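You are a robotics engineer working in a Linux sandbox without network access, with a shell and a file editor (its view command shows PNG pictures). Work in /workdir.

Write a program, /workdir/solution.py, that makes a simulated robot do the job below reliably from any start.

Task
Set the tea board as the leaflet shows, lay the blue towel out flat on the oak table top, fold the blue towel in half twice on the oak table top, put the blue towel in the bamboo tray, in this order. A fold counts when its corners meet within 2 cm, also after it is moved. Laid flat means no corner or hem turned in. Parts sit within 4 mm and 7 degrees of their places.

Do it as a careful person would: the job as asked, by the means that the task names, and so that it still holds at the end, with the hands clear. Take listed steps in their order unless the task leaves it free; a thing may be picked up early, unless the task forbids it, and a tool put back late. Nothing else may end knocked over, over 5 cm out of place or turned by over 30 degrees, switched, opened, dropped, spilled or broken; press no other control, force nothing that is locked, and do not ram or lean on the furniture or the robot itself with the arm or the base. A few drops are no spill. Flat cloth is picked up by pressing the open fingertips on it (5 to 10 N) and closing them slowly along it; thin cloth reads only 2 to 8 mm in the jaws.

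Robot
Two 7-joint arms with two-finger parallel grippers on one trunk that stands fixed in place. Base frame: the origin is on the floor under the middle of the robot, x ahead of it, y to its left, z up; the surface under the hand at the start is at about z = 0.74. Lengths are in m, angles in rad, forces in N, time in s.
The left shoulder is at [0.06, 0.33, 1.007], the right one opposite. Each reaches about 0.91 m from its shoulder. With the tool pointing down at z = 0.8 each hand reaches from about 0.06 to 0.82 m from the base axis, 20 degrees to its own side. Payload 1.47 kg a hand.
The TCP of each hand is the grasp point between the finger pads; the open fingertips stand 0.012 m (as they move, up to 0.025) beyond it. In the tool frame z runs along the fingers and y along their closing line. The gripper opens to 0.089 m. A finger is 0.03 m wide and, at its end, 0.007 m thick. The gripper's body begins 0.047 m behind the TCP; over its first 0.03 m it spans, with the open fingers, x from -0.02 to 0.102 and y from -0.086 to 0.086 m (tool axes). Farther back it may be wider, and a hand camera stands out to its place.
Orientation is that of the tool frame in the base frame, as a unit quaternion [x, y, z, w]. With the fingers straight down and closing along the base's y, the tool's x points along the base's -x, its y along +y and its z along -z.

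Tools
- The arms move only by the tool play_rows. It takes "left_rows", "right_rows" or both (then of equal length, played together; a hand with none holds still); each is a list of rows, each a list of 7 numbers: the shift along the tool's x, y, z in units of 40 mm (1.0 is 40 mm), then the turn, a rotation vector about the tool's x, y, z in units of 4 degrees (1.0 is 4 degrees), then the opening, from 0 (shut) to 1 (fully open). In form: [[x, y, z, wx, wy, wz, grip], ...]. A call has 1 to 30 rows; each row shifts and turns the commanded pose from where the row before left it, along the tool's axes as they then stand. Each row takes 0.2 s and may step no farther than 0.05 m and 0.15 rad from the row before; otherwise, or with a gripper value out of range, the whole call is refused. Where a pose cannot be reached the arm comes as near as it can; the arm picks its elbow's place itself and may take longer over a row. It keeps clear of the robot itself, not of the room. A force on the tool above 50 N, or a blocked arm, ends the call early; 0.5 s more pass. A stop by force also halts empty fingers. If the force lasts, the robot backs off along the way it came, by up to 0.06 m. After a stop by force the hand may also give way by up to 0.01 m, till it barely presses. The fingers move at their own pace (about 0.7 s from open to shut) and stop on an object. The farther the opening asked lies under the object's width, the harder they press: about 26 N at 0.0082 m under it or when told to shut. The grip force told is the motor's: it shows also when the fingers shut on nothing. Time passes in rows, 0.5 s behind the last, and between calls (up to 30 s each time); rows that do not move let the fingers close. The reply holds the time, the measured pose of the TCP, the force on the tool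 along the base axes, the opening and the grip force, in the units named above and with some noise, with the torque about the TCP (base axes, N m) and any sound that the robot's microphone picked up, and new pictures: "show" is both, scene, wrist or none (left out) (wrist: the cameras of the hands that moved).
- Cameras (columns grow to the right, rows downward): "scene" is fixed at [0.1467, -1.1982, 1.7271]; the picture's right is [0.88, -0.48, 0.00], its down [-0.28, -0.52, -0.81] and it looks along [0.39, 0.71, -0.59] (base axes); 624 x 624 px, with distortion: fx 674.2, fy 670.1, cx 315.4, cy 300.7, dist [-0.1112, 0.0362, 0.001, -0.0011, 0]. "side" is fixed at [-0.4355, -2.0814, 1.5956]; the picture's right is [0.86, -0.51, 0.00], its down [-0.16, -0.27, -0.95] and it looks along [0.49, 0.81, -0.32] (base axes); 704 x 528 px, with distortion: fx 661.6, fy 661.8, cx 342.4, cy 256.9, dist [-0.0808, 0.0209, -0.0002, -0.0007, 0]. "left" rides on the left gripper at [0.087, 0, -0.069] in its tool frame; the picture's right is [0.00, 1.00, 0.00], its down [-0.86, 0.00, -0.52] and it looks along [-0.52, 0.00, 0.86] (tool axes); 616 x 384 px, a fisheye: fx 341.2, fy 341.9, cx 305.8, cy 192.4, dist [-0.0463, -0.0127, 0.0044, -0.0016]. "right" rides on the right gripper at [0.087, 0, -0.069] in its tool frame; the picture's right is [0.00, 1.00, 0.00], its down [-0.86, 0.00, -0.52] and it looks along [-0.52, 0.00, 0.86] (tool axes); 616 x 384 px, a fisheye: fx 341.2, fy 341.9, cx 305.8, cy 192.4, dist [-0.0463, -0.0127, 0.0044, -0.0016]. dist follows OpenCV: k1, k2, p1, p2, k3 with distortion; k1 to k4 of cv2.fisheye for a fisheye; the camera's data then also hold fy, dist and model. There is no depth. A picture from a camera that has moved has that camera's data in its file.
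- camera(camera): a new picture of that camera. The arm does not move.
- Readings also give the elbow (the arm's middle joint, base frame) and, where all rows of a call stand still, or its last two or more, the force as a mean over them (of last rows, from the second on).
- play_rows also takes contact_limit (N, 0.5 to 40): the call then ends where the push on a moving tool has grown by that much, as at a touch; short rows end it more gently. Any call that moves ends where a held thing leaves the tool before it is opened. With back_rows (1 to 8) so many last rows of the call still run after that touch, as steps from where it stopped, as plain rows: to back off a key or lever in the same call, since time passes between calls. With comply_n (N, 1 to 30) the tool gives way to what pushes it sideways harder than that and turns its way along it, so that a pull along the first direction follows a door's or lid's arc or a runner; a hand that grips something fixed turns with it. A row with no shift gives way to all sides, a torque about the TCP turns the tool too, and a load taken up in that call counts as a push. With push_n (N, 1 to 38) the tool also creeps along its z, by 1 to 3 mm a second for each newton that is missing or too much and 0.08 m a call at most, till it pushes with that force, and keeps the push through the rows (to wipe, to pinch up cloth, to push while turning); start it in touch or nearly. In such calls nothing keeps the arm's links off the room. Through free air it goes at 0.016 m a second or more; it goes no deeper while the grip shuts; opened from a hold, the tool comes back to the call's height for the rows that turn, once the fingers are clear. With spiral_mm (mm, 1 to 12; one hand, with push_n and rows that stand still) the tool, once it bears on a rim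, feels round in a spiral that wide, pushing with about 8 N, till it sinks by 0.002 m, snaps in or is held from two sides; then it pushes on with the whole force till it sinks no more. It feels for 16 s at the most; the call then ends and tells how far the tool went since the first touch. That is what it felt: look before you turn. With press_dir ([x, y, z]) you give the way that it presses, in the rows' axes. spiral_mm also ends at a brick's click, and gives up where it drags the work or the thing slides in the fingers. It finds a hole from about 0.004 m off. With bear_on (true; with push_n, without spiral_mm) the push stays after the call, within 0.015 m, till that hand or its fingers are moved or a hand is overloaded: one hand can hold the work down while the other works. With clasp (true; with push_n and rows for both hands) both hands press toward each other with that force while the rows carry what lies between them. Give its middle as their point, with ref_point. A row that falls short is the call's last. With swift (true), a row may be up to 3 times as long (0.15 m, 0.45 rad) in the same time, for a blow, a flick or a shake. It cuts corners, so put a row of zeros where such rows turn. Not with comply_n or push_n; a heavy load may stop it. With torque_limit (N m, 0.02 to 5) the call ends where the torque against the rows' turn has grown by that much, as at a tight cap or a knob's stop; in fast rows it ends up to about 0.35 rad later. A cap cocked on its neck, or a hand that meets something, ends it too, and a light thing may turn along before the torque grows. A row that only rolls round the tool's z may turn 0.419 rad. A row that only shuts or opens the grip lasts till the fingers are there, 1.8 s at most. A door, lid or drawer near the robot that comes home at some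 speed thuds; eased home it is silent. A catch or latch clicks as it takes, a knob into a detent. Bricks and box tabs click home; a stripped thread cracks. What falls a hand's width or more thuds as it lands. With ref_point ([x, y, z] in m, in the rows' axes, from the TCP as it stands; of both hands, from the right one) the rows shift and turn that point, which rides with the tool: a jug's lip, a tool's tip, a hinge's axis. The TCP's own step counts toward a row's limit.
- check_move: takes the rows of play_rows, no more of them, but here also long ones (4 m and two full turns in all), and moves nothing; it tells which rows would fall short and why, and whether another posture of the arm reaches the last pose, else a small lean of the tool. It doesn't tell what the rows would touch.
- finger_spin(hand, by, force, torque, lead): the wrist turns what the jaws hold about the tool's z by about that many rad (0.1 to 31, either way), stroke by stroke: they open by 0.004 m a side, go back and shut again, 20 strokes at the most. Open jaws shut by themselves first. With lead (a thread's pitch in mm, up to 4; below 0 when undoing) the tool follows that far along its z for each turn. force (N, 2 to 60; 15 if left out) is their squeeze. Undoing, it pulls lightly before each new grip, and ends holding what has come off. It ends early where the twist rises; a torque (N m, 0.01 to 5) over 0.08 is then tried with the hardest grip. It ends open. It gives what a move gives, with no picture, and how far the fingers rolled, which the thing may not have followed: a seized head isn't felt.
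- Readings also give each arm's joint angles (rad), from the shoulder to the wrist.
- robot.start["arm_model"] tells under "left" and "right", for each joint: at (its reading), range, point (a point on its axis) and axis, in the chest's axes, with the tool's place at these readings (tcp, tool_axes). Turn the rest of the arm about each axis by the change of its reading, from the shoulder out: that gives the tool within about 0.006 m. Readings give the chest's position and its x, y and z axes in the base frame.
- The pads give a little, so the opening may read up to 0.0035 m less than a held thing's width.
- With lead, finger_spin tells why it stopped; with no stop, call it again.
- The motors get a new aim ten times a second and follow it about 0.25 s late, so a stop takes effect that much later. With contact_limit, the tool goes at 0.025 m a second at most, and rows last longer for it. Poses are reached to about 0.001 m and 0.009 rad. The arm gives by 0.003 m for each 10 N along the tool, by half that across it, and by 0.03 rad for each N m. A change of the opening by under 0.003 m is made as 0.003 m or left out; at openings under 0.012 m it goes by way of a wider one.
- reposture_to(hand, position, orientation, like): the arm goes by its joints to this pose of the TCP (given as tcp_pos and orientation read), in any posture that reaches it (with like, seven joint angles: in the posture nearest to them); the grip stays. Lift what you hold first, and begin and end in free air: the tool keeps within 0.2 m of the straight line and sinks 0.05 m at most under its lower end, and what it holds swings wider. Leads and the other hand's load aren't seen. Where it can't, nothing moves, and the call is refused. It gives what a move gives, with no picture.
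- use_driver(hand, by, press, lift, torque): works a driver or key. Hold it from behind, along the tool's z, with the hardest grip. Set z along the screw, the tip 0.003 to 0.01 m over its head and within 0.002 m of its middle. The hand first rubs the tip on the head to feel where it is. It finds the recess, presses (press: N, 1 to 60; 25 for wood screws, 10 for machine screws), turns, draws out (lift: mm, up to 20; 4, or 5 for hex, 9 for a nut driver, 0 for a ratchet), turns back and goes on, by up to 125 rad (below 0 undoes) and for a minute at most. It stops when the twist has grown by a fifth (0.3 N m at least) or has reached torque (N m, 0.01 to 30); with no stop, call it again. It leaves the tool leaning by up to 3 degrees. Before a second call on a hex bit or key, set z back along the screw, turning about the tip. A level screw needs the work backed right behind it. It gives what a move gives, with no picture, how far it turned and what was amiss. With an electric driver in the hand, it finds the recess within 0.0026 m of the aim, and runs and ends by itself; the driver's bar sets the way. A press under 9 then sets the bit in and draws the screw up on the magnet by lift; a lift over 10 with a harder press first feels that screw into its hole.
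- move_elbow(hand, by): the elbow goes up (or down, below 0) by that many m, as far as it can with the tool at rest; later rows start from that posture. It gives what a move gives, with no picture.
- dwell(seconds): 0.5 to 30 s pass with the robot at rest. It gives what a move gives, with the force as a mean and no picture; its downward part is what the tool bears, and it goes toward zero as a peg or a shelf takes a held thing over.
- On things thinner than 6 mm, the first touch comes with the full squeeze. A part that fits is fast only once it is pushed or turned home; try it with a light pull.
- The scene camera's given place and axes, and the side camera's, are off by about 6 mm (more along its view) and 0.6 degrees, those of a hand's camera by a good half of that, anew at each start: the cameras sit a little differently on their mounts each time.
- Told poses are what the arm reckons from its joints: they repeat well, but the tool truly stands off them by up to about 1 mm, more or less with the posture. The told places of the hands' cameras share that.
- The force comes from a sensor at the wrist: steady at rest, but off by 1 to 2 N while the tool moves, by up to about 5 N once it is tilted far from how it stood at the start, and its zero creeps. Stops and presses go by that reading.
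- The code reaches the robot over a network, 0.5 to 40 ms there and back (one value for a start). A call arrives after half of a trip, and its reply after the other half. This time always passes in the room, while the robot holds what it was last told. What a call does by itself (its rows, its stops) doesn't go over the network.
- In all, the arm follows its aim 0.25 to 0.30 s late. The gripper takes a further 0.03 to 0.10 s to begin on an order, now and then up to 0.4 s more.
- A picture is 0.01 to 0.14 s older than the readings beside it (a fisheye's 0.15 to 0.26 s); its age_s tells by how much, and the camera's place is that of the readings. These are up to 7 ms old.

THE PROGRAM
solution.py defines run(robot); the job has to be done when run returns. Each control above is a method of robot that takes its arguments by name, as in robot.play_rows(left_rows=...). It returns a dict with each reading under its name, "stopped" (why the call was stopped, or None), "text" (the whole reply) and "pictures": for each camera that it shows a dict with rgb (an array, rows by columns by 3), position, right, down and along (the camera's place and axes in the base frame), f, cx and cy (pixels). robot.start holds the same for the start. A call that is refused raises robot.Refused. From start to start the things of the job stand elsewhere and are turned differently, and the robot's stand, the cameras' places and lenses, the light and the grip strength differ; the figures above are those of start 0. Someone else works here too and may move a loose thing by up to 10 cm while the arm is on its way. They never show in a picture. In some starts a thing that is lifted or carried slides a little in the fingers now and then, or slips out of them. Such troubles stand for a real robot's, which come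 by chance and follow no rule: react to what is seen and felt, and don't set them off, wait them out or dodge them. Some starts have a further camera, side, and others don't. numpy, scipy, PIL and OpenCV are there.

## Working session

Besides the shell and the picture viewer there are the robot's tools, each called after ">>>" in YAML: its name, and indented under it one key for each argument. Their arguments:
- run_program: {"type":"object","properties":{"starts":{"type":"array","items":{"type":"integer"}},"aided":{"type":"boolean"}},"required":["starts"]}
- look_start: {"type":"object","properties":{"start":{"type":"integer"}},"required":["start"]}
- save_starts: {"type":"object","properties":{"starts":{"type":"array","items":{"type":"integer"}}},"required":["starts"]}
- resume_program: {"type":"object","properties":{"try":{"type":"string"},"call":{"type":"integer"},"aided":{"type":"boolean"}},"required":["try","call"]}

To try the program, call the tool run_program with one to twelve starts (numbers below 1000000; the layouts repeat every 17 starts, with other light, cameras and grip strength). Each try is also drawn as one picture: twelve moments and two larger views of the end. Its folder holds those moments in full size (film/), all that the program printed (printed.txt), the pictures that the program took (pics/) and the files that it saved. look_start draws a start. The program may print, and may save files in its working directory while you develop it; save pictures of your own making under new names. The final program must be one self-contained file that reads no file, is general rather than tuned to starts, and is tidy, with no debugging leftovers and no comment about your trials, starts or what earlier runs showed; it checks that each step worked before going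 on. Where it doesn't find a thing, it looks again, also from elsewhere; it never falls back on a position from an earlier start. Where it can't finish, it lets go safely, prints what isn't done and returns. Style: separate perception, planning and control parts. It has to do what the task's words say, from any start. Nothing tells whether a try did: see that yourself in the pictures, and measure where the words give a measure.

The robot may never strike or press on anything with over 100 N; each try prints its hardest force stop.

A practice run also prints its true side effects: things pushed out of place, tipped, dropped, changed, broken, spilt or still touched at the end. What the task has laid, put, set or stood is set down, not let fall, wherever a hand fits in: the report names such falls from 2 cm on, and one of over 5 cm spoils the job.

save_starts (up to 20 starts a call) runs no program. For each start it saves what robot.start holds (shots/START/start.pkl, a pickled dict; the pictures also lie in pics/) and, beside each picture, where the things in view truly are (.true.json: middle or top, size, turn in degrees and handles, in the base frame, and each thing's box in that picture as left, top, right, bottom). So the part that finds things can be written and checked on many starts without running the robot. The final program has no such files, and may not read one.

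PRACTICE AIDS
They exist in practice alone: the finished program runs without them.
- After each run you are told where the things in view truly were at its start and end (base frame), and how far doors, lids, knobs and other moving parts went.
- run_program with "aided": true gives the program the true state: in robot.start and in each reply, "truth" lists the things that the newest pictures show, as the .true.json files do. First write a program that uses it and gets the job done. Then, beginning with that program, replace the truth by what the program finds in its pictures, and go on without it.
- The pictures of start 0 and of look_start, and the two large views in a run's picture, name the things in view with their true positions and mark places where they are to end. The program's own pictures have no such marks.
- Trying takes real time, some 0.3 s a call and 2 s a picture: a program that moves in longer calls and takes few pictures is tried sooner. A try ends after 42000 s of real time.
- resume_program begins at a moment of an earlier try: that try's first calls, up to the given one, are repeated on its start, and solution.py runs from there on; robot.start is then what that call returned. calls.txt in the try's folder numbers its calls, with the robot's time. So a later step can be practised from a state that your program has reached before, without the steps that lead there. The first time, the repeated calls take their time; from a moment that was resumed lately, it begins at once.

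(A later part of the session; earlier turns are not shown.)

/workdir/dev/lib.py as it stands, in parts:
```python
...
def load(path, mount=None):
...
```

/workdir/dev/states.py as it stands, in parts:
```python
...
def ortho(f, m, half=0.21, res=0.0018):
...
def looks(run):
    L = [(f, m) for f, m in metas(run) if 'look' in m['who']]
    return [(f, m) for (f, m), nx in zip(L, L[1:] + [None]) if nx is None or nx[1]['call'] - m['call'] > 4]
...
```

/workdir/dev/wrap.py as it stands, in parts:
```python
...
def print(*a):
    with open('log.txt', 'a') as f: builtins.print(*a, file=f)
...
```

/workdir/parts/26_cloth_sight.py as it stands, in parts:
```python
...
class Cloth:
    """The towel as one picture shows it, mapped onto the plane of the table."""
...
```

```bash
cd /workdir; for s in 5 22 39 56 73 90 13 30 47 64 81 98; do echo "== $s"; grep -v '^S ' runs/013_start$s/log.txt | cut -c1-150 | head -16; done; cat dev/states.py
```

```text
== 5
first 1 call 5 t 9 open 0.34 top 0.8 area 0.0291 True [[0.466, 0.195, 0.745], [0.459, 0.072, 0.741], [0.281, 0.133, 0.741], [0.445, 0.275, 0.741]]
  pair merit 0.008 False [0.0, 0.0024] turn 54
first 2 call 15 t 37 open 0.4 top 0.798 area 0.0341 True [[0.485, 0.204, 0.743], [0.459, 0.071, 0.741], [0.266, 0.128, 0.741], [0.453, 0.291, 0.741]]
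  pair merit 0.018 False [0.0, 0.0024] turn 54
first 3 call 25 t 63 open 0.44 top 0.797 area 0.0390 True [[0.489, 0.205, 0.743], [0.459, 0.071, 0.741], [0.254, 0.126, 0.741], [0.464, 0.298, 0.741]]
  pair merit 0.002 False [0.0, 0.002] turn 56
first 4 call 35 t 90 open 0.47 top 0.796 area 0.0411 True [[0.507, 0.204, 0.744], [0.459, 0.071, 0.741], [0.246, 0.125, 0.742], [0.463, 0.307, 0.741]]
  pair merit 0.011 False [0.0, 0.002] turn 55
study 5 call 46 t 119 open 0.46 top 0.795 area 0.0403 True [[0.508, 0.204, 0.743], [0.459, 0.069, 0.742], [0.235, 0.127, 0.742], [0.464, 0.306, 0.741]
real 1790.042788028717
== 22
first 1 call 5 t 10 open 0.34 top 0.8 area 0.0288 True [[0.466, 0.195, 0.745], [0.459, 0.071, 0.741], [0.282, 0.133, 0.741], [0.445, 0.274, 0.741]]
  pair merit 0.006 False [0.0, 0.0024] turn 54
first 2 call 15 t 38 open 0.38 top 0.8 area 0.0328 True [[0.482, 0.202, 0.743], [0.459, 0.071, 0.741], [0.274, 0.13, 0.741], [0.453, 0.285, 0.741]]
  pair merit 0.018 False [0.0, 0.002] turn 54
first 3 call 25 t 60 open 0.43 top 0.799 area 0.0377 True [[0.489, 0.205, 0.743], [0.459, 0.071, 0.741], [0.263, 0.122, 0.741], [0.462, 0.296, 0.741]]
  pair merit -0.001 True [0.0024, 0.0024] turn 54
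  lifted True from 0.206 to 0.223 True [ 0.2 -2.5  0.1] [-0.3  2.3 -0.2] [0.0024, 0.0027]
  laid True [0.0024, 0.0024] clear 0.016 [0.57 0.09] 5
first 4 call 39 t 103 open 0.73 top 0.788 area 0.0634 True [[0.344, 0.214, 0.741], [0.4, -0.06, 0.756], [0.572, -0.037, 0.744], [0.55, 0.212, 0.742]]
study 5 call 42 t 106 open 0.73 top 0.788 area 0.0639 True [[0.344, 0.214, 0.741], [0.4, -0.06, 0.756], [0.572, -0.037, 0.744], [0.55, 0.212, 0.742]]
real 1737.9808888435364
== 39
first 1 call 5 t 9 open 0.34 top 0.8 area 0.0295 True [[0.466, 0.195, 0.745], [0.459, 0.071, 0.741], [0.282, 0.133, 0.741], [0.445, 0.274, 0.741]]
  pair merit 0.007 False [0.0, 0.0024] turn 54
first 2 call 15 t 36 open 0.38 top 0.799 area 0.0337 True [[0.482, 0.203, 0.744], [0.459, 0.071, 0.741], [0.275, 0.131, 0.741], [0.45, 0.285, 0.741]]
  pair merit 0.018 False [0.0, 0.0021] turn 54
first 3 call 25 t 69 open 0.41 top 0.798 area 0.0372 True [[0.486, 0.204, 0.742], [0.459, 0.071, 0.741], [0.262, 0.126, 0.741], [0.457, 0.294, 0.741]]
  pair merit 0.001 True [0.0024, 0.0024] turn 54
  lifted True from 0.202 to 0.228 True [ 0.  -2.2  0. ] [-0.2  2.  -0.4] [0.0024, 0.0024]
  laid True [0.0024, 0.0024] clear 0.016 [0.57 0.09] 5
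first 5 call 41 t 113 open 0.74 top 0.793 area 0.0661 True [[0.357, 0.244, 0.741], [0.385, -0.042, 0.755], [0.543, -0.052, 0.743], [0.545, 0.225, 0.74
study 6 call 44 t 115 open 0.74 top 0.793 area 0.0657 True [[0.357, 0.244, 0.741], [0.385, -0.042, 0.755], [0.543, -0.052, 0.743], [0.545, 0.225, 0.74
real 1782.4426536560059
== 56
first 1 call 5 t 10 open 0.34 top 0.8 area 0.0296 True [[0.466, 0.195, 0.745], [0.459, 0.072, 0.741], [0.281, 0.133, 0.741], [0.445, 0.275, 0.741]]
  pair merit 0.007 True [0.0021, 0.0023] turn 54
  lifted True from 0.171 to 0.235 True [ 1.2 -0.9  0.2] [-0.6  1.3  0.1] [0.0021, 0.0023]
  laid True [0.0021, 0.0023] clear 0.016 [0.57 0.09] 5
first 3 call 21 t 52 open 0.77 top 0.789 area 0.0694 True [[0.328, 0.218, 0.741], [0.4, -0.057, 0.767], [0.593, -0.029, 0.742], [0.539, 0.224, 0.742]]
study 4 call 24 t 54 open 0.77 top 0.789 area 0.0694 True [[0.328, 0.218, 0.741], [0.4, -0.057, 0.767], [0.593, -0.029, 0.742], [0.539, 0.224, 0.742]]
real 1811.8176367282867
== 73
first 1 call 5 t 10 open 0.34 top 0.8 area 0.0294 True [[0.466, 0.195, 0.745], [0.459, 0.072, 0.741], [0.281, 0.133, 0.741], [0.445, 0.275, 0.741]]
  pair merit 0.009 False [0.0, 0.0026] turn 54
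first 2 call 15 t 37 open 0.38 top 0.799 area 0.0328 True [[0.481, 0.203, 0.744], [0.459, 0.071, 0.741], [0.274, 0.132, 0.741], [0.45, 0.284, 0.741]]
  pair merit 0.018 False [0.0, 0.0029] turn 54
first 3 call 25 t 61 open 0.42 top 0.798 area 0.0376 True [[0.49, 0.206, 0.743], [0.459, 0.071, 0.741], [0.261, 0.126, 0.741], [0.458, 0.291, 0.741]]
  pair merit -0.000 False [0.0, 0.0029] turn 55
first 4 call 35 t 88 open 0.46 top 0.797 area 0.0404 True [[0.498, 0.209, 0.744], [0.459, 0.071, 0.741], [0.255, 0.127, 0.741], [0.46, 0.294, 0.745]]
  pair merit 0.013 False [0.0, 0.0026] turn 56
study 5 call 45 t 114 open 0.46 top 0.796 area 0.0406 True [[0.503, 0.208, 0.743], [0.46, 0.07, 0.742], [0.242, 0.125, 0.741], [0.462, 0.299, 0.745]]
real 1907.100477218628
== 90
first 1 call 5 t 11 open 0.34 top 0.8 area 0.0293 True [[0.466, 0.195, 0.745], [0.459, 0.071, 0.741], [0.282, 0.133, 0.741], [0.445, 0.274, 0.741]]
  pair merit 0.006 True [0.002, 0.0024] turn 54
  lifted True from 0.170 to 0.237 True [ 0.7 -2.3 -0.1] [-0.9  2.4 -0.1] [0.002, 0.0024]
  laid True [0.002, 0.0024] clear 0.016 [0.57 0.09] 5
first 2 call 19 t 48 open 0.74 top 0.79 area 0.0654 True [[0.334, 0.229, 0.741], [0.405, -0.052, 0.746], [0.569, -0.041, 0.745], [0.551, 0.207, 0.745]
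study 3 call 22 t 50 open 0.74 top 0.79 area 0.0656 True [[0.334, 0.229, 0.741], [0.405, -0.052, 0.746], [0.569, -0.041, 0.745], [0.551, 0.207, 0.745]
real 1780.4761786460876
== 13
first 1 call 5 t 10 open 0.31 top 0.798 area 0.0277 True [[0.578, 0.115, 0.745], [0.584, -0.014, 0.741], [0.414, -0.001, 0.741], [0.52, 0.179, 0.741]]
  pair merit -0.000 True [0.0019, 0.0024] turn 25
  lifted True from 0.161 to 0.232 True [-0.1 -2.1  0.1] [-0.2  2.2 -0.2] [0.0011, 0.0024]
  laid True [0.0008, 0.0024] clear 0.021 [0.38 0.02] 175
first 2 call 20 t 54 open 0.92 top 0.773 area 0.0835 True [[0.642, 0.201, 0.747], [0.64, -0.087, 0.755], [0.363, -0.102, 0.741], [0.383, 0.174, 0.741]
study 3 call 23 t 57 open 0.92 top 0.773 area 0.0838 True [[0.642, 0.201, 0.747], [0.64, -0.087, 0.755], [0.363, -0.102, 0.741], [0.383, 0.174, 0.741]
real 1834.409794330597
== 30
first 1 call 5 t 10 open 0.31 top 0.798 area 0.0257 True [[0.578, 0.115, 0.745], [0.584, -0.014, 0.741], [0.414, -0.001, 0.741], [0.52, 0.179, 0.741]]
  pair merit 0.001 False [0.0, 0.0023] turn 25
first 2 call 15 t 33 open 0.35 top 0.802 area 0.0283 True [[0.585, 0.117, 0.742], [0.584, -0.014, 0.741], [0.406, -0.004, 0.741], [0.543, 0.186, 0.741
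  pair merit 0.025 False [0.0, 0.0029] turn 31
first 3 call 25 t 64 open 0.4 top 0.802 area 0.0332 True [[0.61, 0.113, 0.742], [0.584, -0.014, 0.741], [0.394, -0.011, 0.741], [0.547, 0.187, 0.741]]
  pair merit 0.017 True [0.0023, 0.0029] turn 33
  lifted True from 0.191 to 0.211 True [ 0.  -2.2 -0.5] [-0.2  2.   0.2] [0.0023, 0.0029]
  laid True [0.0023, 0.0029] clear 0.021 [0.38 0.02] 175
first 4 call 39 t 105 open 0.83 top 0.77 area 0.0730 True [[0.639, 0.158, 0.753], [0.609, -0.084, 0.77], [0.346, -0.113, 0.742], [0.382, 0.155, 0.744]
study 5 call 43 t 109 open 0.83 top 0.77 area 0.0730 True [[0.639, 0.158, 0.753], [0.609, -0.084, 0.77], [0.346, -0.113, 0.742], [0.382, 0.155, 0.744]
real 1725.0462913513184
== 47
first 1 call 5 t 10 open 0.31 top 0.798 area 0.0270 True [[0.578, 0.115, 0.745], [0.584, -0.014, 0.741], [0.414, -0.001, 0.741], [0.52, 0.179, 0.741]]
  pair merit -0.001 False [0.0, 0.0024] turn 25
first 2 call 15 t 40 open 0.34 top 0.802 area 0.0292 True [[0.586, 0.118, 0.742], [0.584, -0.014, 0.741], [0.409, -0.004, 0.741], [0.542, 0.188, 0.741
  pair merit 0.016 False [0.0, 0.0027] turn 30
first 3 call 25 t 63 open 0.38 top 0.802 area 0.0324 True [[0.597, 0.118, 0.743], [0.584, -0.014, 0.741], [0.404, -0.007, 0.741], [0.556, 0.189, 0.741
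  pair merit 0.009 False [0.0, 0.0027] turn 33
first 4 call 35 t 92 open 0.4 top 0.803 area 0.0347 True [[0.605, 0.117, 0.744], [0.583, -0.013, 0.741], [0.402, -0.008, 0.741], [0.557, 0.196, 0.744]
  pair merit -0.005 False [0.0, 0.0231] turn 32
study 5 call 45 t 131 open 0.42 top 0.803 area 0.0369 True [[0.607, 0.117, 0.745], [0.583, -0.013, 0.741], [0.394, -0.014, 0.741], [0.545, 0.19, 0.746
real 1762.3160490989685
== 64
first 1 call 5 t 11 open 0.31 top 0.798 area 0.0267 True [[0.578, 0.115, 0.745], [0.584, -0.014, 0.741], [0.414, -0.001, 0.741], [0.52, 0.179, 0.741]]
  pair merit -0.001 False [0.0, 0.0023] turn 25
first 2 call 15 t 43 open 0.36 top 0.802 area 0.0309 True [[0.585, 0.118, 0.742], [0.584, -0.014, 0.741], [0.401, -0.008, 0.741], [0.544, 0.188, 0.741
  pair merit 0.016 False [0.0, 0.0027] turn 31
first 3 call 25 t 67 open 0.42 top 0.8 area 0.0364 True [[0.593, 0.117, 0.744], [0.584, -0.014, 0.741], [0.382, -0.02, 0.741], [0.553, 0.186, 0.741]]
  pair merit 0.019 False [0.0, 0.0023] turn 35
first 4 call 35 t 98 open 0.44 top 0.802 area 0.0386 True [[0.613, 0.111, 0.741], [0.578, -0.016, 0.741], [0.373, -0.022, 0.741], [0.556, 0.196, 0.742
  pair merit -0.003 False [0.0, 0.0242] turn 35
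study 5 call 45 t 137 open 0.44 top 0.802 area 0.0392 True [[0.611, 0.109, 0.744], [0.566, -0.022, 0.741], [0.361, -0.028, 0.741], [0.545, 0.176, 0.74
real 1705.394535779953
== 81
first 1 call 5 t 10 open 0.31 top 0.798 area 0.0271 True [[0.578, 0.115, 0.745], [0.584, -0.014, 0.741], [0.414, -0.001, 0.741], [0.52, 0.179, 0.741]]
  pair merit 0.003 False [0.0, 0.0024] turn 25
first 2 call 15 t 35 open 0.34 top 0.804 area 0.0282 True [[0.584, 0.117, 0.741], [0.585, -0.013, 0.741], [0.414, 0.002, 0.741], [0.544, 0.189, 0.741]
  pair merit 0.013 True [0.0008, 0.0032] turn 30
  lifted False from 0.186 to 0.290 False [ 0.5  0.3 -0.9] [-0.1  0.1  0.1] [0.0004, 0.0028]
  laid False [0.0004, 0.0032] clear 0.021 [0.38 0.02] 175
first 3 call 30 t 86 open 0.42 top 0.774 area 0.0384 True [[0.587, 0.142, 0.765], [0.633, 0.001, 0.741], [0.534, 0.154, 0.741], [0.377, 0.162, 0.741]]
  pair merit -0.013 True [0.004, 0.0032] turn -92
  lifted True from 0.149 to 0.146 True [ 0.8 -2.5 -0.2] [ 0.5  3.1 -0.4] [0.0036, 0.0032]
  laid True [0.0036, 0.0028] clear 0.021 [0.38 0.02] 175
first 4 call 44 t 125 open 0.23 top 0.789 area 0.0219 True [[0.393, -0.069, 0.775], [0.425, -0.054, 0.741], [0.408, -0.031, 0.759], [0.395, 0.116, 0.7
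  pair merit -0.017 False [0.0516, 0.052] turn -10
study 5 call 53 t 141 open 0.25 top 0.785 area 0.0223 True [[0.393, -0.07, 0.77], [0.425, -0.055, 0.741], [0.407, -0.032, 0.757], [0.392, 0.117, 0.741
Traceback (most recent call last):
  File "solution.py", line 1624, in run
    study(e, 22)
== 98
first 1 call 5 t 9 open 0.31 top 0.798 area 0.0264 True [[0.578, 0.115, 0.745], [0.584, -0.014, 0.741], [0.414, -0.001, 0.741], [0.52, 0.179, 0.741]]
  pair merit 0.002 False [0.0, 0.0024] turn 25
first 2 call 15 t 36 open 0.37 top 0.802 area 0.0309 True [[0.586, 0.116, 0.742], [0.585, -0.013, 0.741], [0.4, -0.01, 0.741], [0.54, 0.189, 0.741]]
  pair merit 0.016 False [0.0, 0.0029] turn 30
first 3 call 25 t 60 open 0.42 top 0.803 area 0.0357 True [[0.597, 0.115, 0.742], [0.584, -0.013, 0.741], [0.388, -0.018, 0.741], [0.545, 0.189, 0.741
  pair merit 0.013 True [0.0024, 0.0024] turn 32
  lifted True from 0.198 to 0.199 True [-1.  -0.4  1.5] [-0.1  2.2 -0.3] [0.0019, 0.0024]
  laid True [0.0019, 0.0024] clear 0.021 [0.38 0.02] 175
first 4 call 39 t 99 open 0.89 top 0.795 area 0.0819 True [[0.627, 0.171, 0.755], [0.607, -0.1, 0.777], [0.342, -0.113, 0.741], [0.373, 0.159, 0.741]]
study 5 call 43 t 103 open 0.89 top 0.795 area 0.0813 True [[0.627, 0.171, 0.755], [0.607, -0.1, 0.777], [0.342, -0.113, 0.741], [0.373, 0.159, 0.741]
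real 1884.5431768894196
exec(open('/workdir/dev/lib.py').read())
def ortho(f, m, half=0.21, res=0.0018):
    v = load(f); t = [t for t in m['truth'] if 'towel' in t['name']]
    if not t: return np.zeros((int(2*half/res), int(2*half/res), 3), np.uint8), None, v
    t = t[0]; C = np.array(t['own_corners']); c = np.array(t['centre'][:2])
    n = int(2 * half / res); a = half - np.arange(n) * res
    g = c + np.stack(np.meshgrid(a, a, indexing='ij'), -1)     # x up, y left
    im = v.sample(at(g, 0.742), v.rgb)[0][..., ::-1].astype(np.uint8).copy()
    px = lambda p: (int(round((half - (p[1] - c[1])) / res)), int(round((half - (p[0] - c[0])) / res)))
    for i, p in enumerate(v.slide_to(C, 0.742)):
        cv2.circle(im, px(p), 3, (0, 0, 255), 1); cv2.putText(im, str(i), (px(p)[0] + 4, px(p)[1]), 0, 0.4, (0, 255, 255), 1)
    cv2.putText(im, '%s %d %.2f' % (f.split('start')[1].split('/')[0], m['call'], t['lies_open']), (2, 12), 0, 0.4, (255, 255, 255), 1)
    return im, px, v
def looks(run):
    L = [(f, m) for f, m in metas(run) if 'look' in m['who']]
    return [(f, m) for (f, m), nx in zip(L, L[1:] + [None]) if nx is None or nx[1]['call'] - m['call'] > 4]
if __name__ == '__main__':
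    rows = []
    for s in sys.argv[2:]:
        ims = [ortho(f, m)[0] for f, m in looks(f'{sys.argv[1]}_start{s}')][:8]
        rows.append(np.hstack(ims + [ims[0] * 0] * (8 - len(ims))))
    cv2.imwrite('/tmp/a.png', np.vstack(rows))
```

```bash
cd /workdir; python3 dev/states.py 013 5 22 39 56 73 90 13 30 47 64 98
```

```text
(no output)
```

View /tmp/a.png

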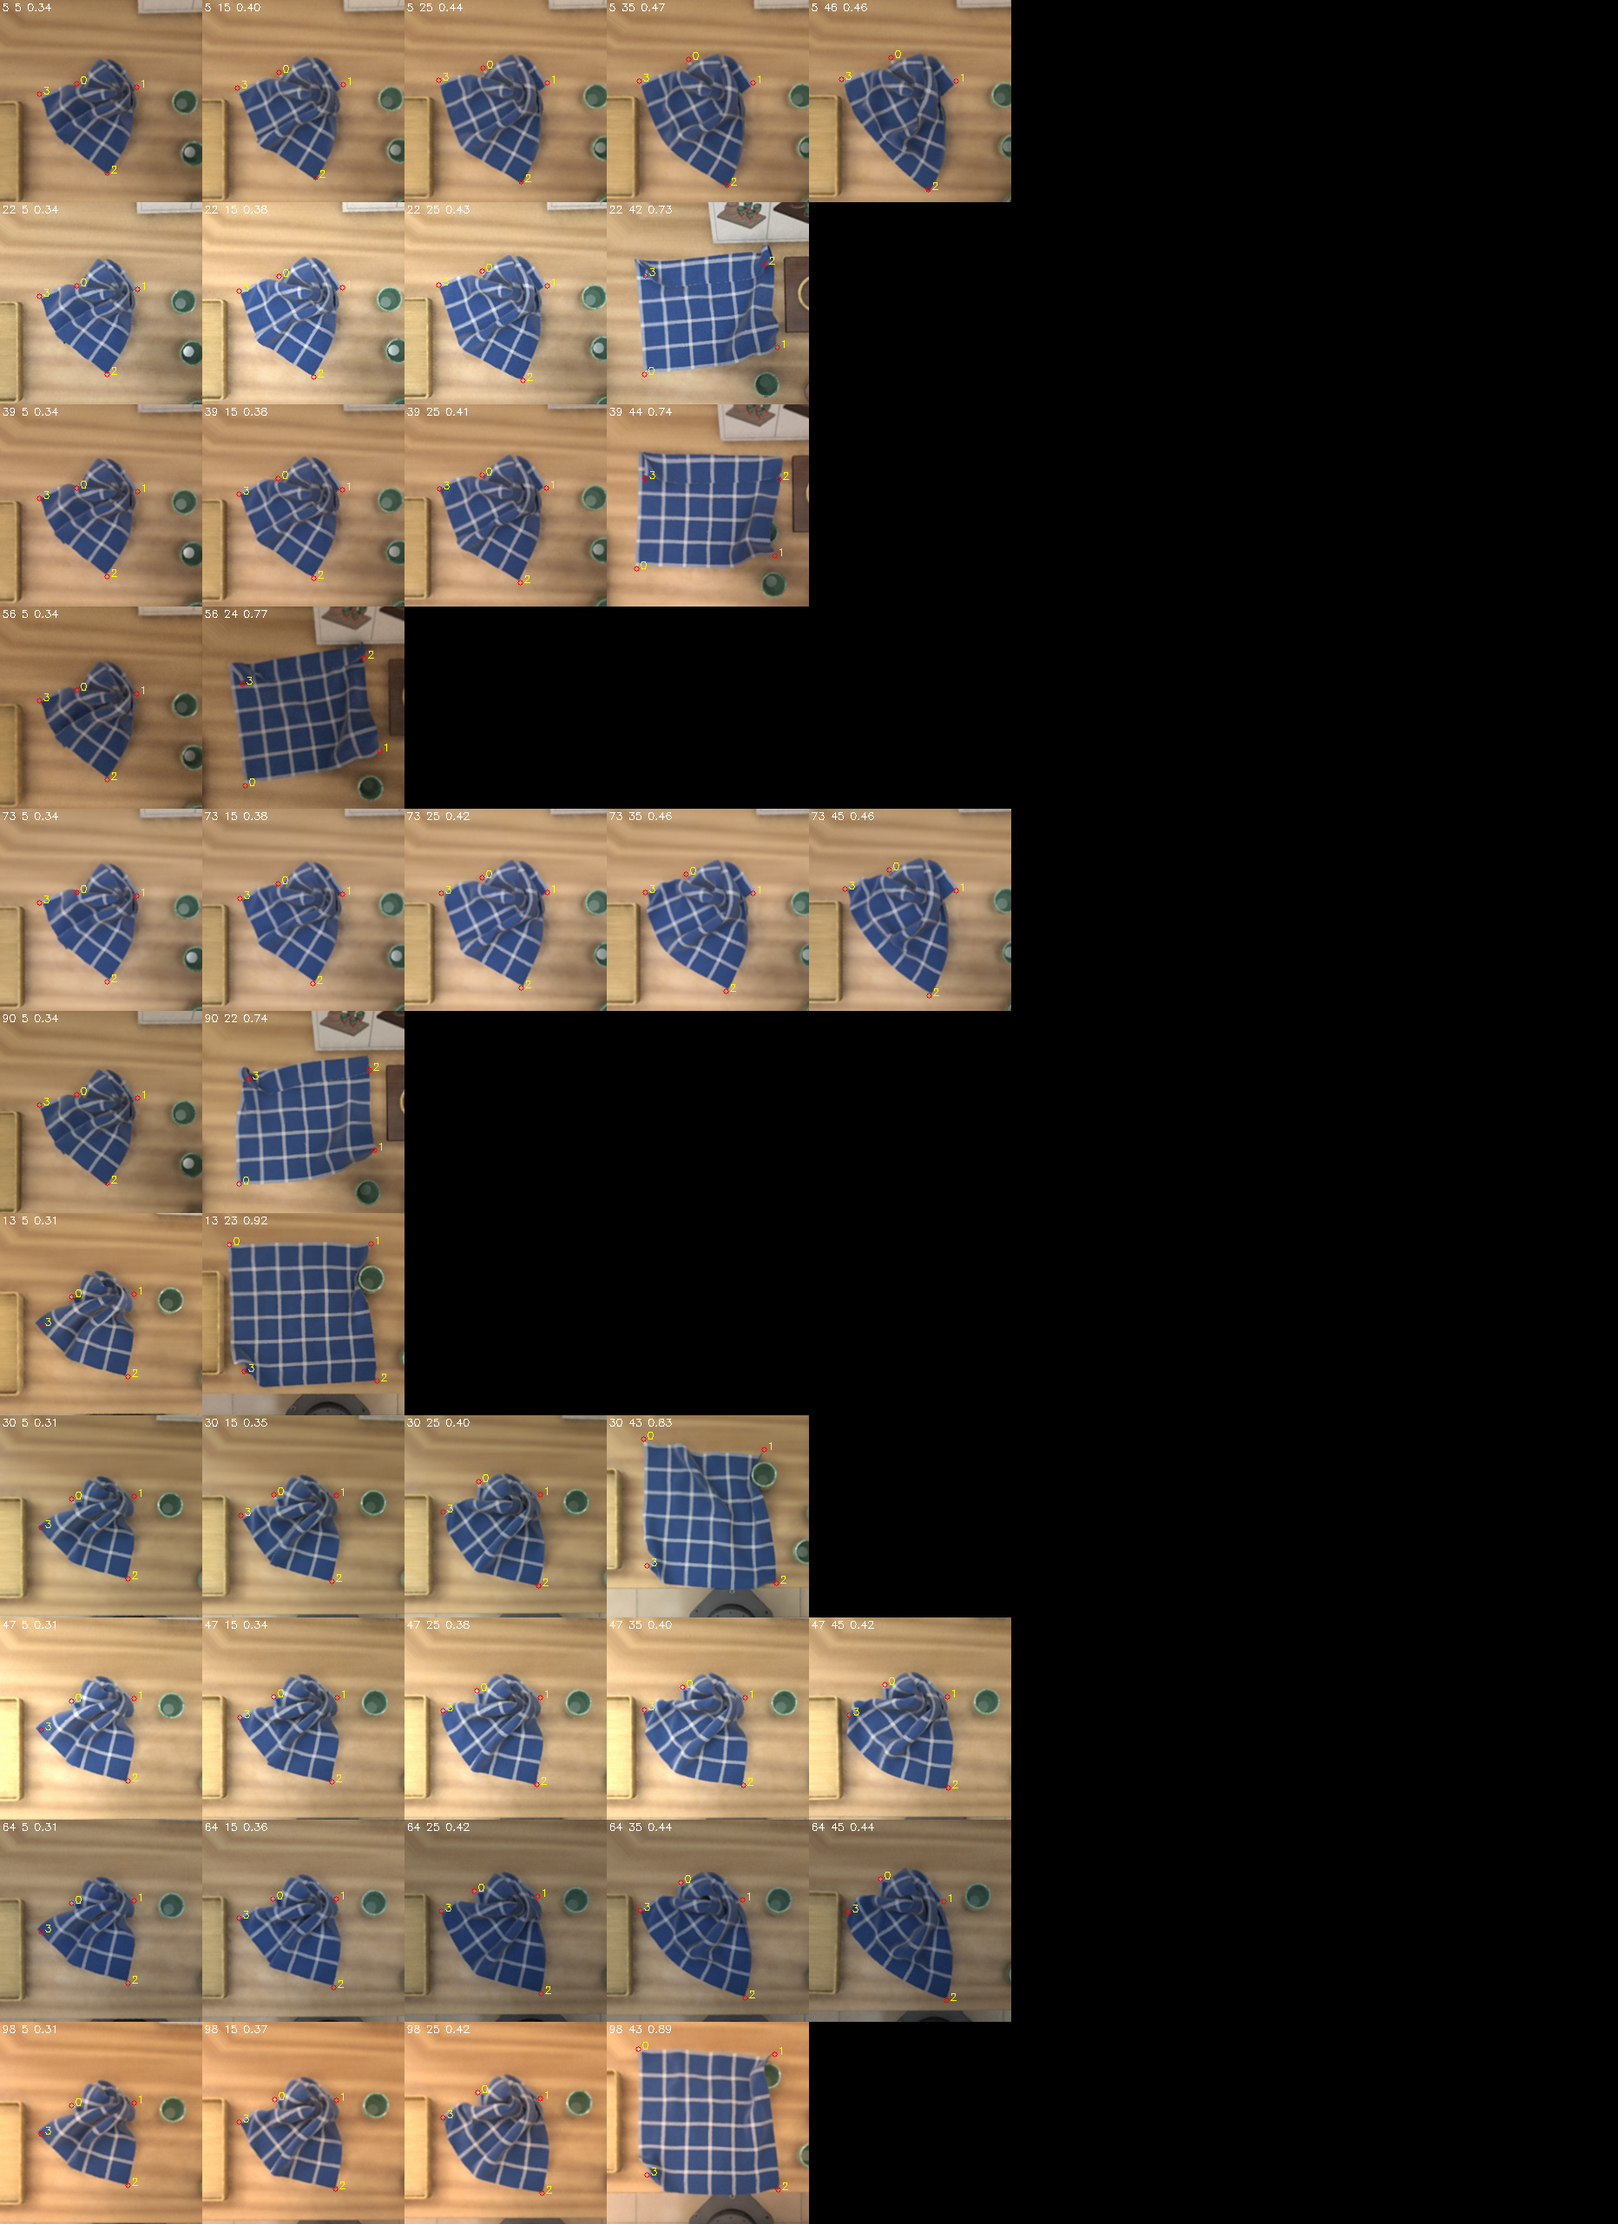

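```bash
cd /workdir
cat > /tmp/v.py <<'E'
exec(open('/workdir/dev/states.py').read().split("if __name__")[0])
ims=[]
for s in [0, 2, 4, 5, 8, 11, 12, 13, 1, 7, 14, 15]:
    f,m=looks(f'012_start{s}')[0]
    ims.append(ortho(f,m,0.15,0.0008)[0])
cv2.imwrite('/tmp/a.png',np.vstack([np.hstack(ims[i:i+4]) for i in (0,4,8)]))
E
python3 /tmp/v.py
```

```text
(no output)
```

View /tmp/a.png

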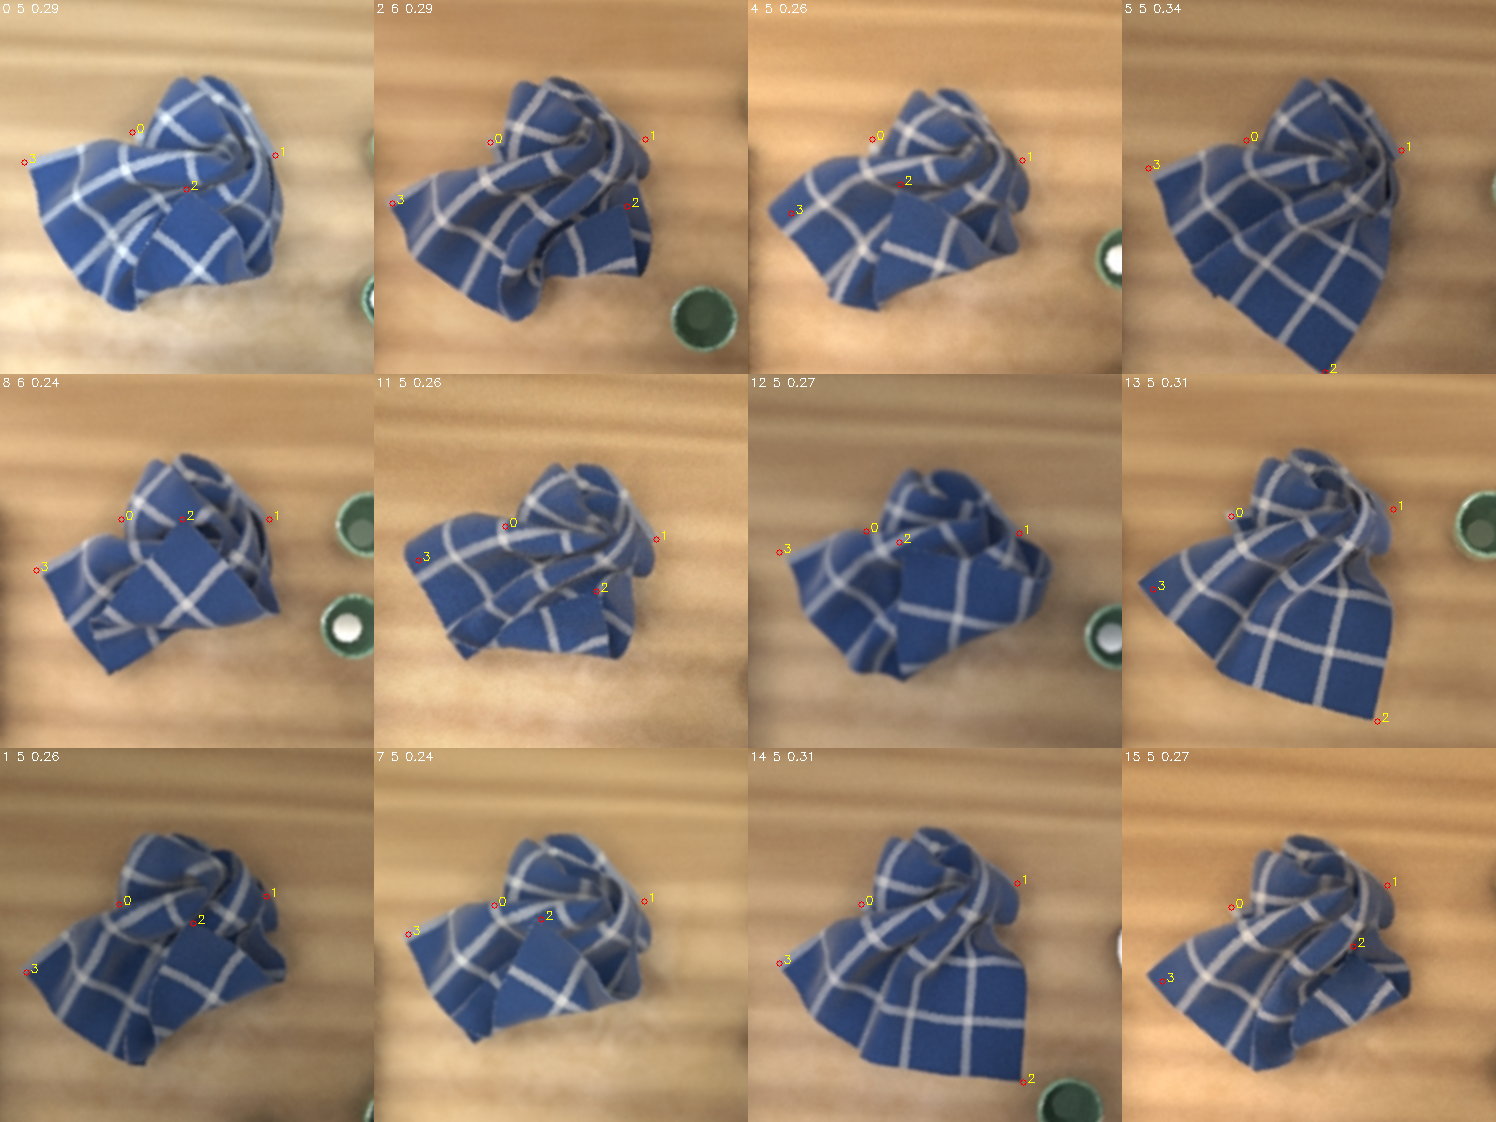

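```bash
cd /workdir; cat runs/012_start11/log.txt | cut -c1-260 | head -30; sed -n 36,44p runs/012_start11/calls.txt | cut -c1-150; grep -n '^4[01] ' runs/012_start11/trace.txt | cut -c1-300; python3 dev/states.py 012 11; cat dev/mock.py; ls runs | tail -20 | tr '\n' ' '; ls runs | grep -v '^01' | tr '\n' ' '
```

```text
cycle 0 1 call 5 t 10 open 0.26 top 0.802 area 0.0216 True [[0.464, 0.083, 0.744], [0.454, -0.038, 0.741], [0.412, 0.01, 0.745], [0.437, 0.153, 0.741]]
  exposed [1, 3] [0.121 0.064 0.145 0.075] 0.09
  kite left merit 0.053 True 0.0028
  laid True [0.0028] clear 0.050 [0.62 0.18] 30
cycle 1 2 call 17 t 38 open 0.39 top 0.786 area 0.0340 True [[0.418, 0.17, 0.749], [0.561, 0.131, 0.741], [0.577, 0.114, 0.743], [0.463, 0.012, 0.742]]
  exposed [0, 3] [0.148 0.023 0.153 0.164] 0.154
  pair merit -0.009 True [0.0024, 0.0012] turn -16
  lifted True from 0.151 to 0.279 False [-0.3 -0.4  0.2] [0.3 1.  0.5] [0.0024, 0.0008]
  laid False [0.0024, 0.0] clear 0.025 [0.26 0.05] 180
cycle 2 3 call 31 t 74 open 0.98 top 0.752 area 0.0856 True [[0.256, 0.186, 0.749], [0.538, 0.16, 0.752], [0.529, -0.123, 0.743], [0.241, -0.098, 0.741]]
  exposed [0, 1, 2] [0.283 0.283 0.289 0.284] 0.393
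  pair merit 0.024 False [0.0, 0.0024] turn 2
cycle 3 4 call 41 t 98 open 0.97 top 0.75 area 0.0853 True [[0.261, 0.187, 0.748], [0.545, 0.16, 0.75], [0.533, -0.122, 0.741], [0.248, -0.1, 0.741]]
  exposed [0, 1, 2, 3] [0.285 0.282 0.286 0.287] 0.395
  fold pinch 0.029 False [0.0, 0.002] over -0.01 lean 0.0 up 0.022
  before release False [array([ 0.2573, -0.0881,  0.7584]), array([0.2691, 0.1715, 0.7598])] [[0.248, 0.187, 0.748], [0.27, 0.18, 0.769], [0.483, 0.031, 0.742], [0.268, -0.102, 0.741]]
fold1 6 call 53 t 128 open 0.57 top 0.772 area 0.0496 True [[0.248, 0.187, 0.746], [0.261, 0.186, 0.765], [0.483, 0.031, 0.742], [0.268, -0.102, 0.741]]
  MISS1 [array([-13.,  -0.]), array([-201., -153.])]
  fold pinch -0.000 True [0.0028] over 0.0 lean 0.0 up 0.02
  before release True [array([0.3581, 0.2025, 0.7545])] [[0.249, 0.176, 0.745], [0.254, 0.171, 0.75], [0.481, 0.129, 0.741], [0.309, 0.128, 0.758]]
fold2 8 call 64 t 152 open 0.31 top 0.774 area 0.0261 True [[0.249, 0.175, 0.745], [0.253, 0.171, 0.75], [0.481, 0.128, 0.741], [0.316, 0.13, 0.758]]
  MISS2 [[28.0, 74.0], [24.0, 70.0], [-32.0, -155.0], [-20.0, 10.0]]
  carry pinch 1 0.030 True 0.0048
  hanging 0.0044 [[0.286, 0.331, 0.801], [0.231, 0.384, 0.806], [0.426, 0.377, 0.877], [0.243, 0.423, 0.803]]
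END 0.27 0.78 [[-12.0, -22.0], [-52.0, 7.0], [121.0, -29.0], [-57.0, 45.0]] [-26. -21.]
real 1524.060706615448
36 89.8 s play_rows
37 91.6 s play_rows
38 92.8 s play_rows
39 95.3 s play_rows
40 98.1 s play_rows
41 98.1 s camera
42 100.9 s play_rows
43 105.3 s play_rows
44 106.2 s play_rows
40:40 t=98.1 real=783 look/look_from/travel  | r [0.3073, -0.0631, 1.0841] F[0.1, 0.2, 0.5] op0.0888 ff0 q 0.6 -0.9 0.2 2.6 0.3 0.8 -0.2
41:41 camera pics/054_right.png look/look_from/view
"""Kinematic stand-in for the robot with a drawn table; catches Python errors. usage: mock.py START [state]"""
import sys, os, pickle, json, shutil, numpy as np, cv2
from scipy.spatial.transform import Rotation
S = int(sys.argv[1]); d = f'/tmp/mock_start{S}'; shutil.rmtree(d, ignore_errors=True); os.makedirs(d + '/pics'); os.chdir(d)
G = {}; exec(compile(open('/workdir/solution.py').read(), 'solution.py', 'exec'), G)
sys.path.insert(0, '/workdir/dev')
import glob
truth = []
for f in glob.glob(f'/workdir/shots/{S}/pics/*.true.json'):
    for t in json.load(open(f))['things']:
        if not any(o['name'] == t['name'] and o.get('centre') == t.get('centre') for o in truth): truth.append(t)
tw = [t for t in truth if t['name'] == 'blue towel'][0]; cx, cy, _ = [t for t in truth if t['name'] == 'oak table top'][0]['top']
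SHAPES = [[(0, .18), (-.1, -.05), (0, -.18), (.03, 0)], [(0, .18), (-.1, -.05), (0, -.18), (.1, -.05)], [(-.135, .135), (-.135, -.135), (.135, -.135), (.135, .135)]]
class R:
    class Refused(Exception): pass
    def __init__(s):
        s.start = pickle.load(open(f'/workdir/shots/{S}/start.pkl', 'rb')); s.start['truth'] = truth; s.r = dict(s.start); s.n = 0; s.stage = -1; s.shut = False; s.next()
        s.r['stopped'] = None; s.r['text'] = ''
    def next(s):
        s.stage += 1; m = np.array([cx - .15, cy + .09])
        sq = np.array(SHAPES[2])
        if s.stage == 0: s.poly = m + np.array([(0, .12), (-.08, 0.04), (-.06, -.03), (0, -.08), (.06, -.03), (.08, .04)]); C = [m, m, m, s.poly[0]]
        elif s.stage == 1: s.poly = m + np.array([(0.0, .18), (-.1, -.08), (0, -.18), (.1, -.08)]) @ np.array([[.8, -.6], [.6, .8]]); C = [m, s.poly[2], m, s.poly[0]]
        elif s.stage == 2: s.poly = m + sq * [0.7, 1]; C = [s.poly[0], s.poly[1], m, m]
        elif s.stage == 3: s.poly = m + sq; C = s.poly
        elif s.stage == 4: s.poly = m + sq * [.5, 1] - [.067, 0]; C = m + sq[[0, 1, 1, 0]]
        else: s.poly = m + sq * .5 - [.067, -.067]; C = m + sq[[0] * 4]
        tw['own_corners'] = [[*p, 0.741] for p in np.array(C).tolist()]; tw['lies_open'] = 1.0 if s.stage == 3 else 0.5
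    def play_rows(s, left_rows=None, right_rows=None, **k):
        s.r = dict(s.r)
        assert not (left_rows and right_rows) or len(left_rows) == len(right_rows)
        was = s.shut
        for h, rows in (('left', left_rows), ('right', right_rows)):
            if not rows: continue
            assert 1 <= len(rows) <= 30
            p = np.array(s.r[h + '_tcp_pos']); M = Rotation.from_quat(s.r[h + '_orientation'])
            for r in rows:
                assert np.linalg.norm(r[:3]) * .04 <= .0501 and np.radians(np.linalg.norm(r[3:6]) * 4) <= .1501 and 0 <= r[6] <= 1, r
                p = p + M.apply(np.array(r[:3]) * .04); M = M * Rotation.from_rotvec(np.radians(np.array(r[3:6]) * 4))
                assert p[2] > 0.755, p
            s.r[h + '_tcp_pos'] = np.round(p, 4).tolist(); s.r[h + '_orientation'] = M.as_quat().tolist(); s.r[h + '_opening'] = max(0.002, rows[-1][6] * .089)
            s.shut = rows[-1][6] == 0
            st = G['arm_stretch'](h, G['Pose'].from_axes(p, M.as_matrix(), 0))
            if st > 0.64: print('STRETCH', h, p, st)
        if was and not s.shut: s.next()
        s.r['time'] += 0.5 + 0.2 * len(left_rows or right_rows)
        return s.r
    def reposture_to(s, hand, position, orientation, like=None):
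        s.r = dict(s.r); s.r[hand + '_tcp_pos'] = position; s.r[hand + '_orientation'] = orientation; return s.r
    def move_elbow(s, **k): return s.r
    def dwell(s, **k): return s.r
    def check_move(s, **k): return {'text': 'every row is in reach'}
    def camera(s, camera):
        pic = dict(s.start['pictures'][camera]); pic['rgb'] = np.full((384, 616, 3), (180, 140, 90), np.uint8)
        v = G['View'](pic, G['Pose'].from_axes(s.r[camera + '_tcp_pos'], Rotation.from_quat(s.r[camera + '_orientation']).as_matrix(), 0), 0.089, np.zeros(6))
        pts = np.vstack([np.linspace(a, b, 20) for a, b in zip(s.poly, np.roll(s.poly, -1, 0))])
        cv2.fillPoly(pic['rgb'], [np.round(v.project(G['at'](pts, .742))).astype(np.int32)], (50, 75, 130))
        s.n += 1; cv2.imwrite('pics/%03d_%s.png' % (s.n, camera), pic['rgb'][..., ::-1])
        return {'pictures': {camera: pic}, 'truth': truth}
G['run'](R()); print(open('log.txt').read())
012_start13 012_start14 012_start15 012_start2 012_start4 012_start5 012_start7 012_start8 013_start13 013_start22 013_start30 013_start39 013_start47 013_start5 013_start56 013_start64 013_start73 013_start81 013_start90 013_start98 002_start0 003_start4 004_start0 004_start1 004_start13 005_start1 005_start10 005_start11 005_start14 005_start16 005_start2 005_start3 005_start4 005_start5 005_start6 005_start7 005_start8 006_start0 006_start1 006_start2 006_start3 006_start4 006_start5 006_start6 006_start7 007_start5 008_start0 008_start10 008_start13 008_start2 008_start4 008_start5 008_start8 008_start9 009_start9 
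```

View /tmp/a.png

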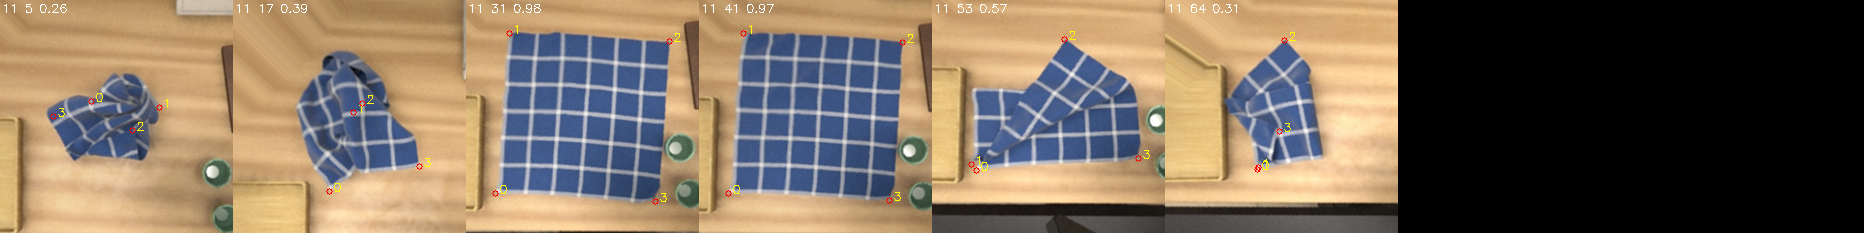

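```bash
cd /workdir; cat > /tmp/v.py <<'E'
exec(open('/workdir/dev/states.py').read().split("if __name__")[0])
ims=[]
for run,k in (('012_start11',0),('012_start11',4),('013_start56',1),('012_start4',2),('013_start64',2)):
    f,m=looks(run)[k]; v=load(f); t=[t for t in m['truth'] if 'towel' in t['name']][0]
    c=Cloth(v,0.74,t['centre']); s=slice(110,370)
    T=c.tones[s,s][::-1,::-1]
    hue=T[...,1]+T[...,2]
    print(np.percentile(c.tones[c.mask],[2,25,50,75,90,98],axis=0).T.round(2).tolist())
    g=lambda a,lo,hi: cv2.resize(np.clip((a-lo)/(hi-lo)*255,0,255).astype(np.uint8),None,fx=1.4,fy=1.4,interpolation=cv2.INTER_CUBIC)
    ims.append(np.vstack([g(T[...,0],-1.6,0.4),g(hue,-1.8,0),g(T[...,0]+T[...,1],-2.2,0.2)]))
cv2.imwrite('/tmp/a.png',np.hstack(ims))
E
python3 /tmp/v.py
```

```text
[[-0.9, -0.67, -0.58, -0.34, -0.1, 0.06], [-0.51, -0.42, -0.31, -0.24, -0.21, -0.11], [-0.76, -0.7, -0.58, -0.46, -0.4, -0.28]]
[[-0.83, -0.62, -0.56, -0.19, 0.03, 0.14], [-0.53, -0.5, -0.43, -0.26, -0.22, -0.12], [-0.77, -0.75, -0.7, -0.48, -0.41, -0.29]]
[[-0.9, -0.73, -0.65, -0.27, -0.05, 0.08], [-0.55, -0.51, -0.41, -0.26, -0.23, -0.13], [-0.79, -0.76, -0.69, -0.48, -0.42, -0.3]]
[[-0.93, -0.67, -0.58, -0.28, -0.05, 0.09], [-0.51, -0.44, -0.31, -0.24, -0.21, -0.1], [-0.77, -0.71, -0.58, -0.46, -0.4, -0.28]]
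[[-0.91, -0.75, -0.63, -0.32, -0.08, 0.05], [-0.57, -0.52, -0.37, -0.26, -0.23, -0.12], [-0.81, -0.78, -0.64, -0.48, -0.42, -0.3]]
```

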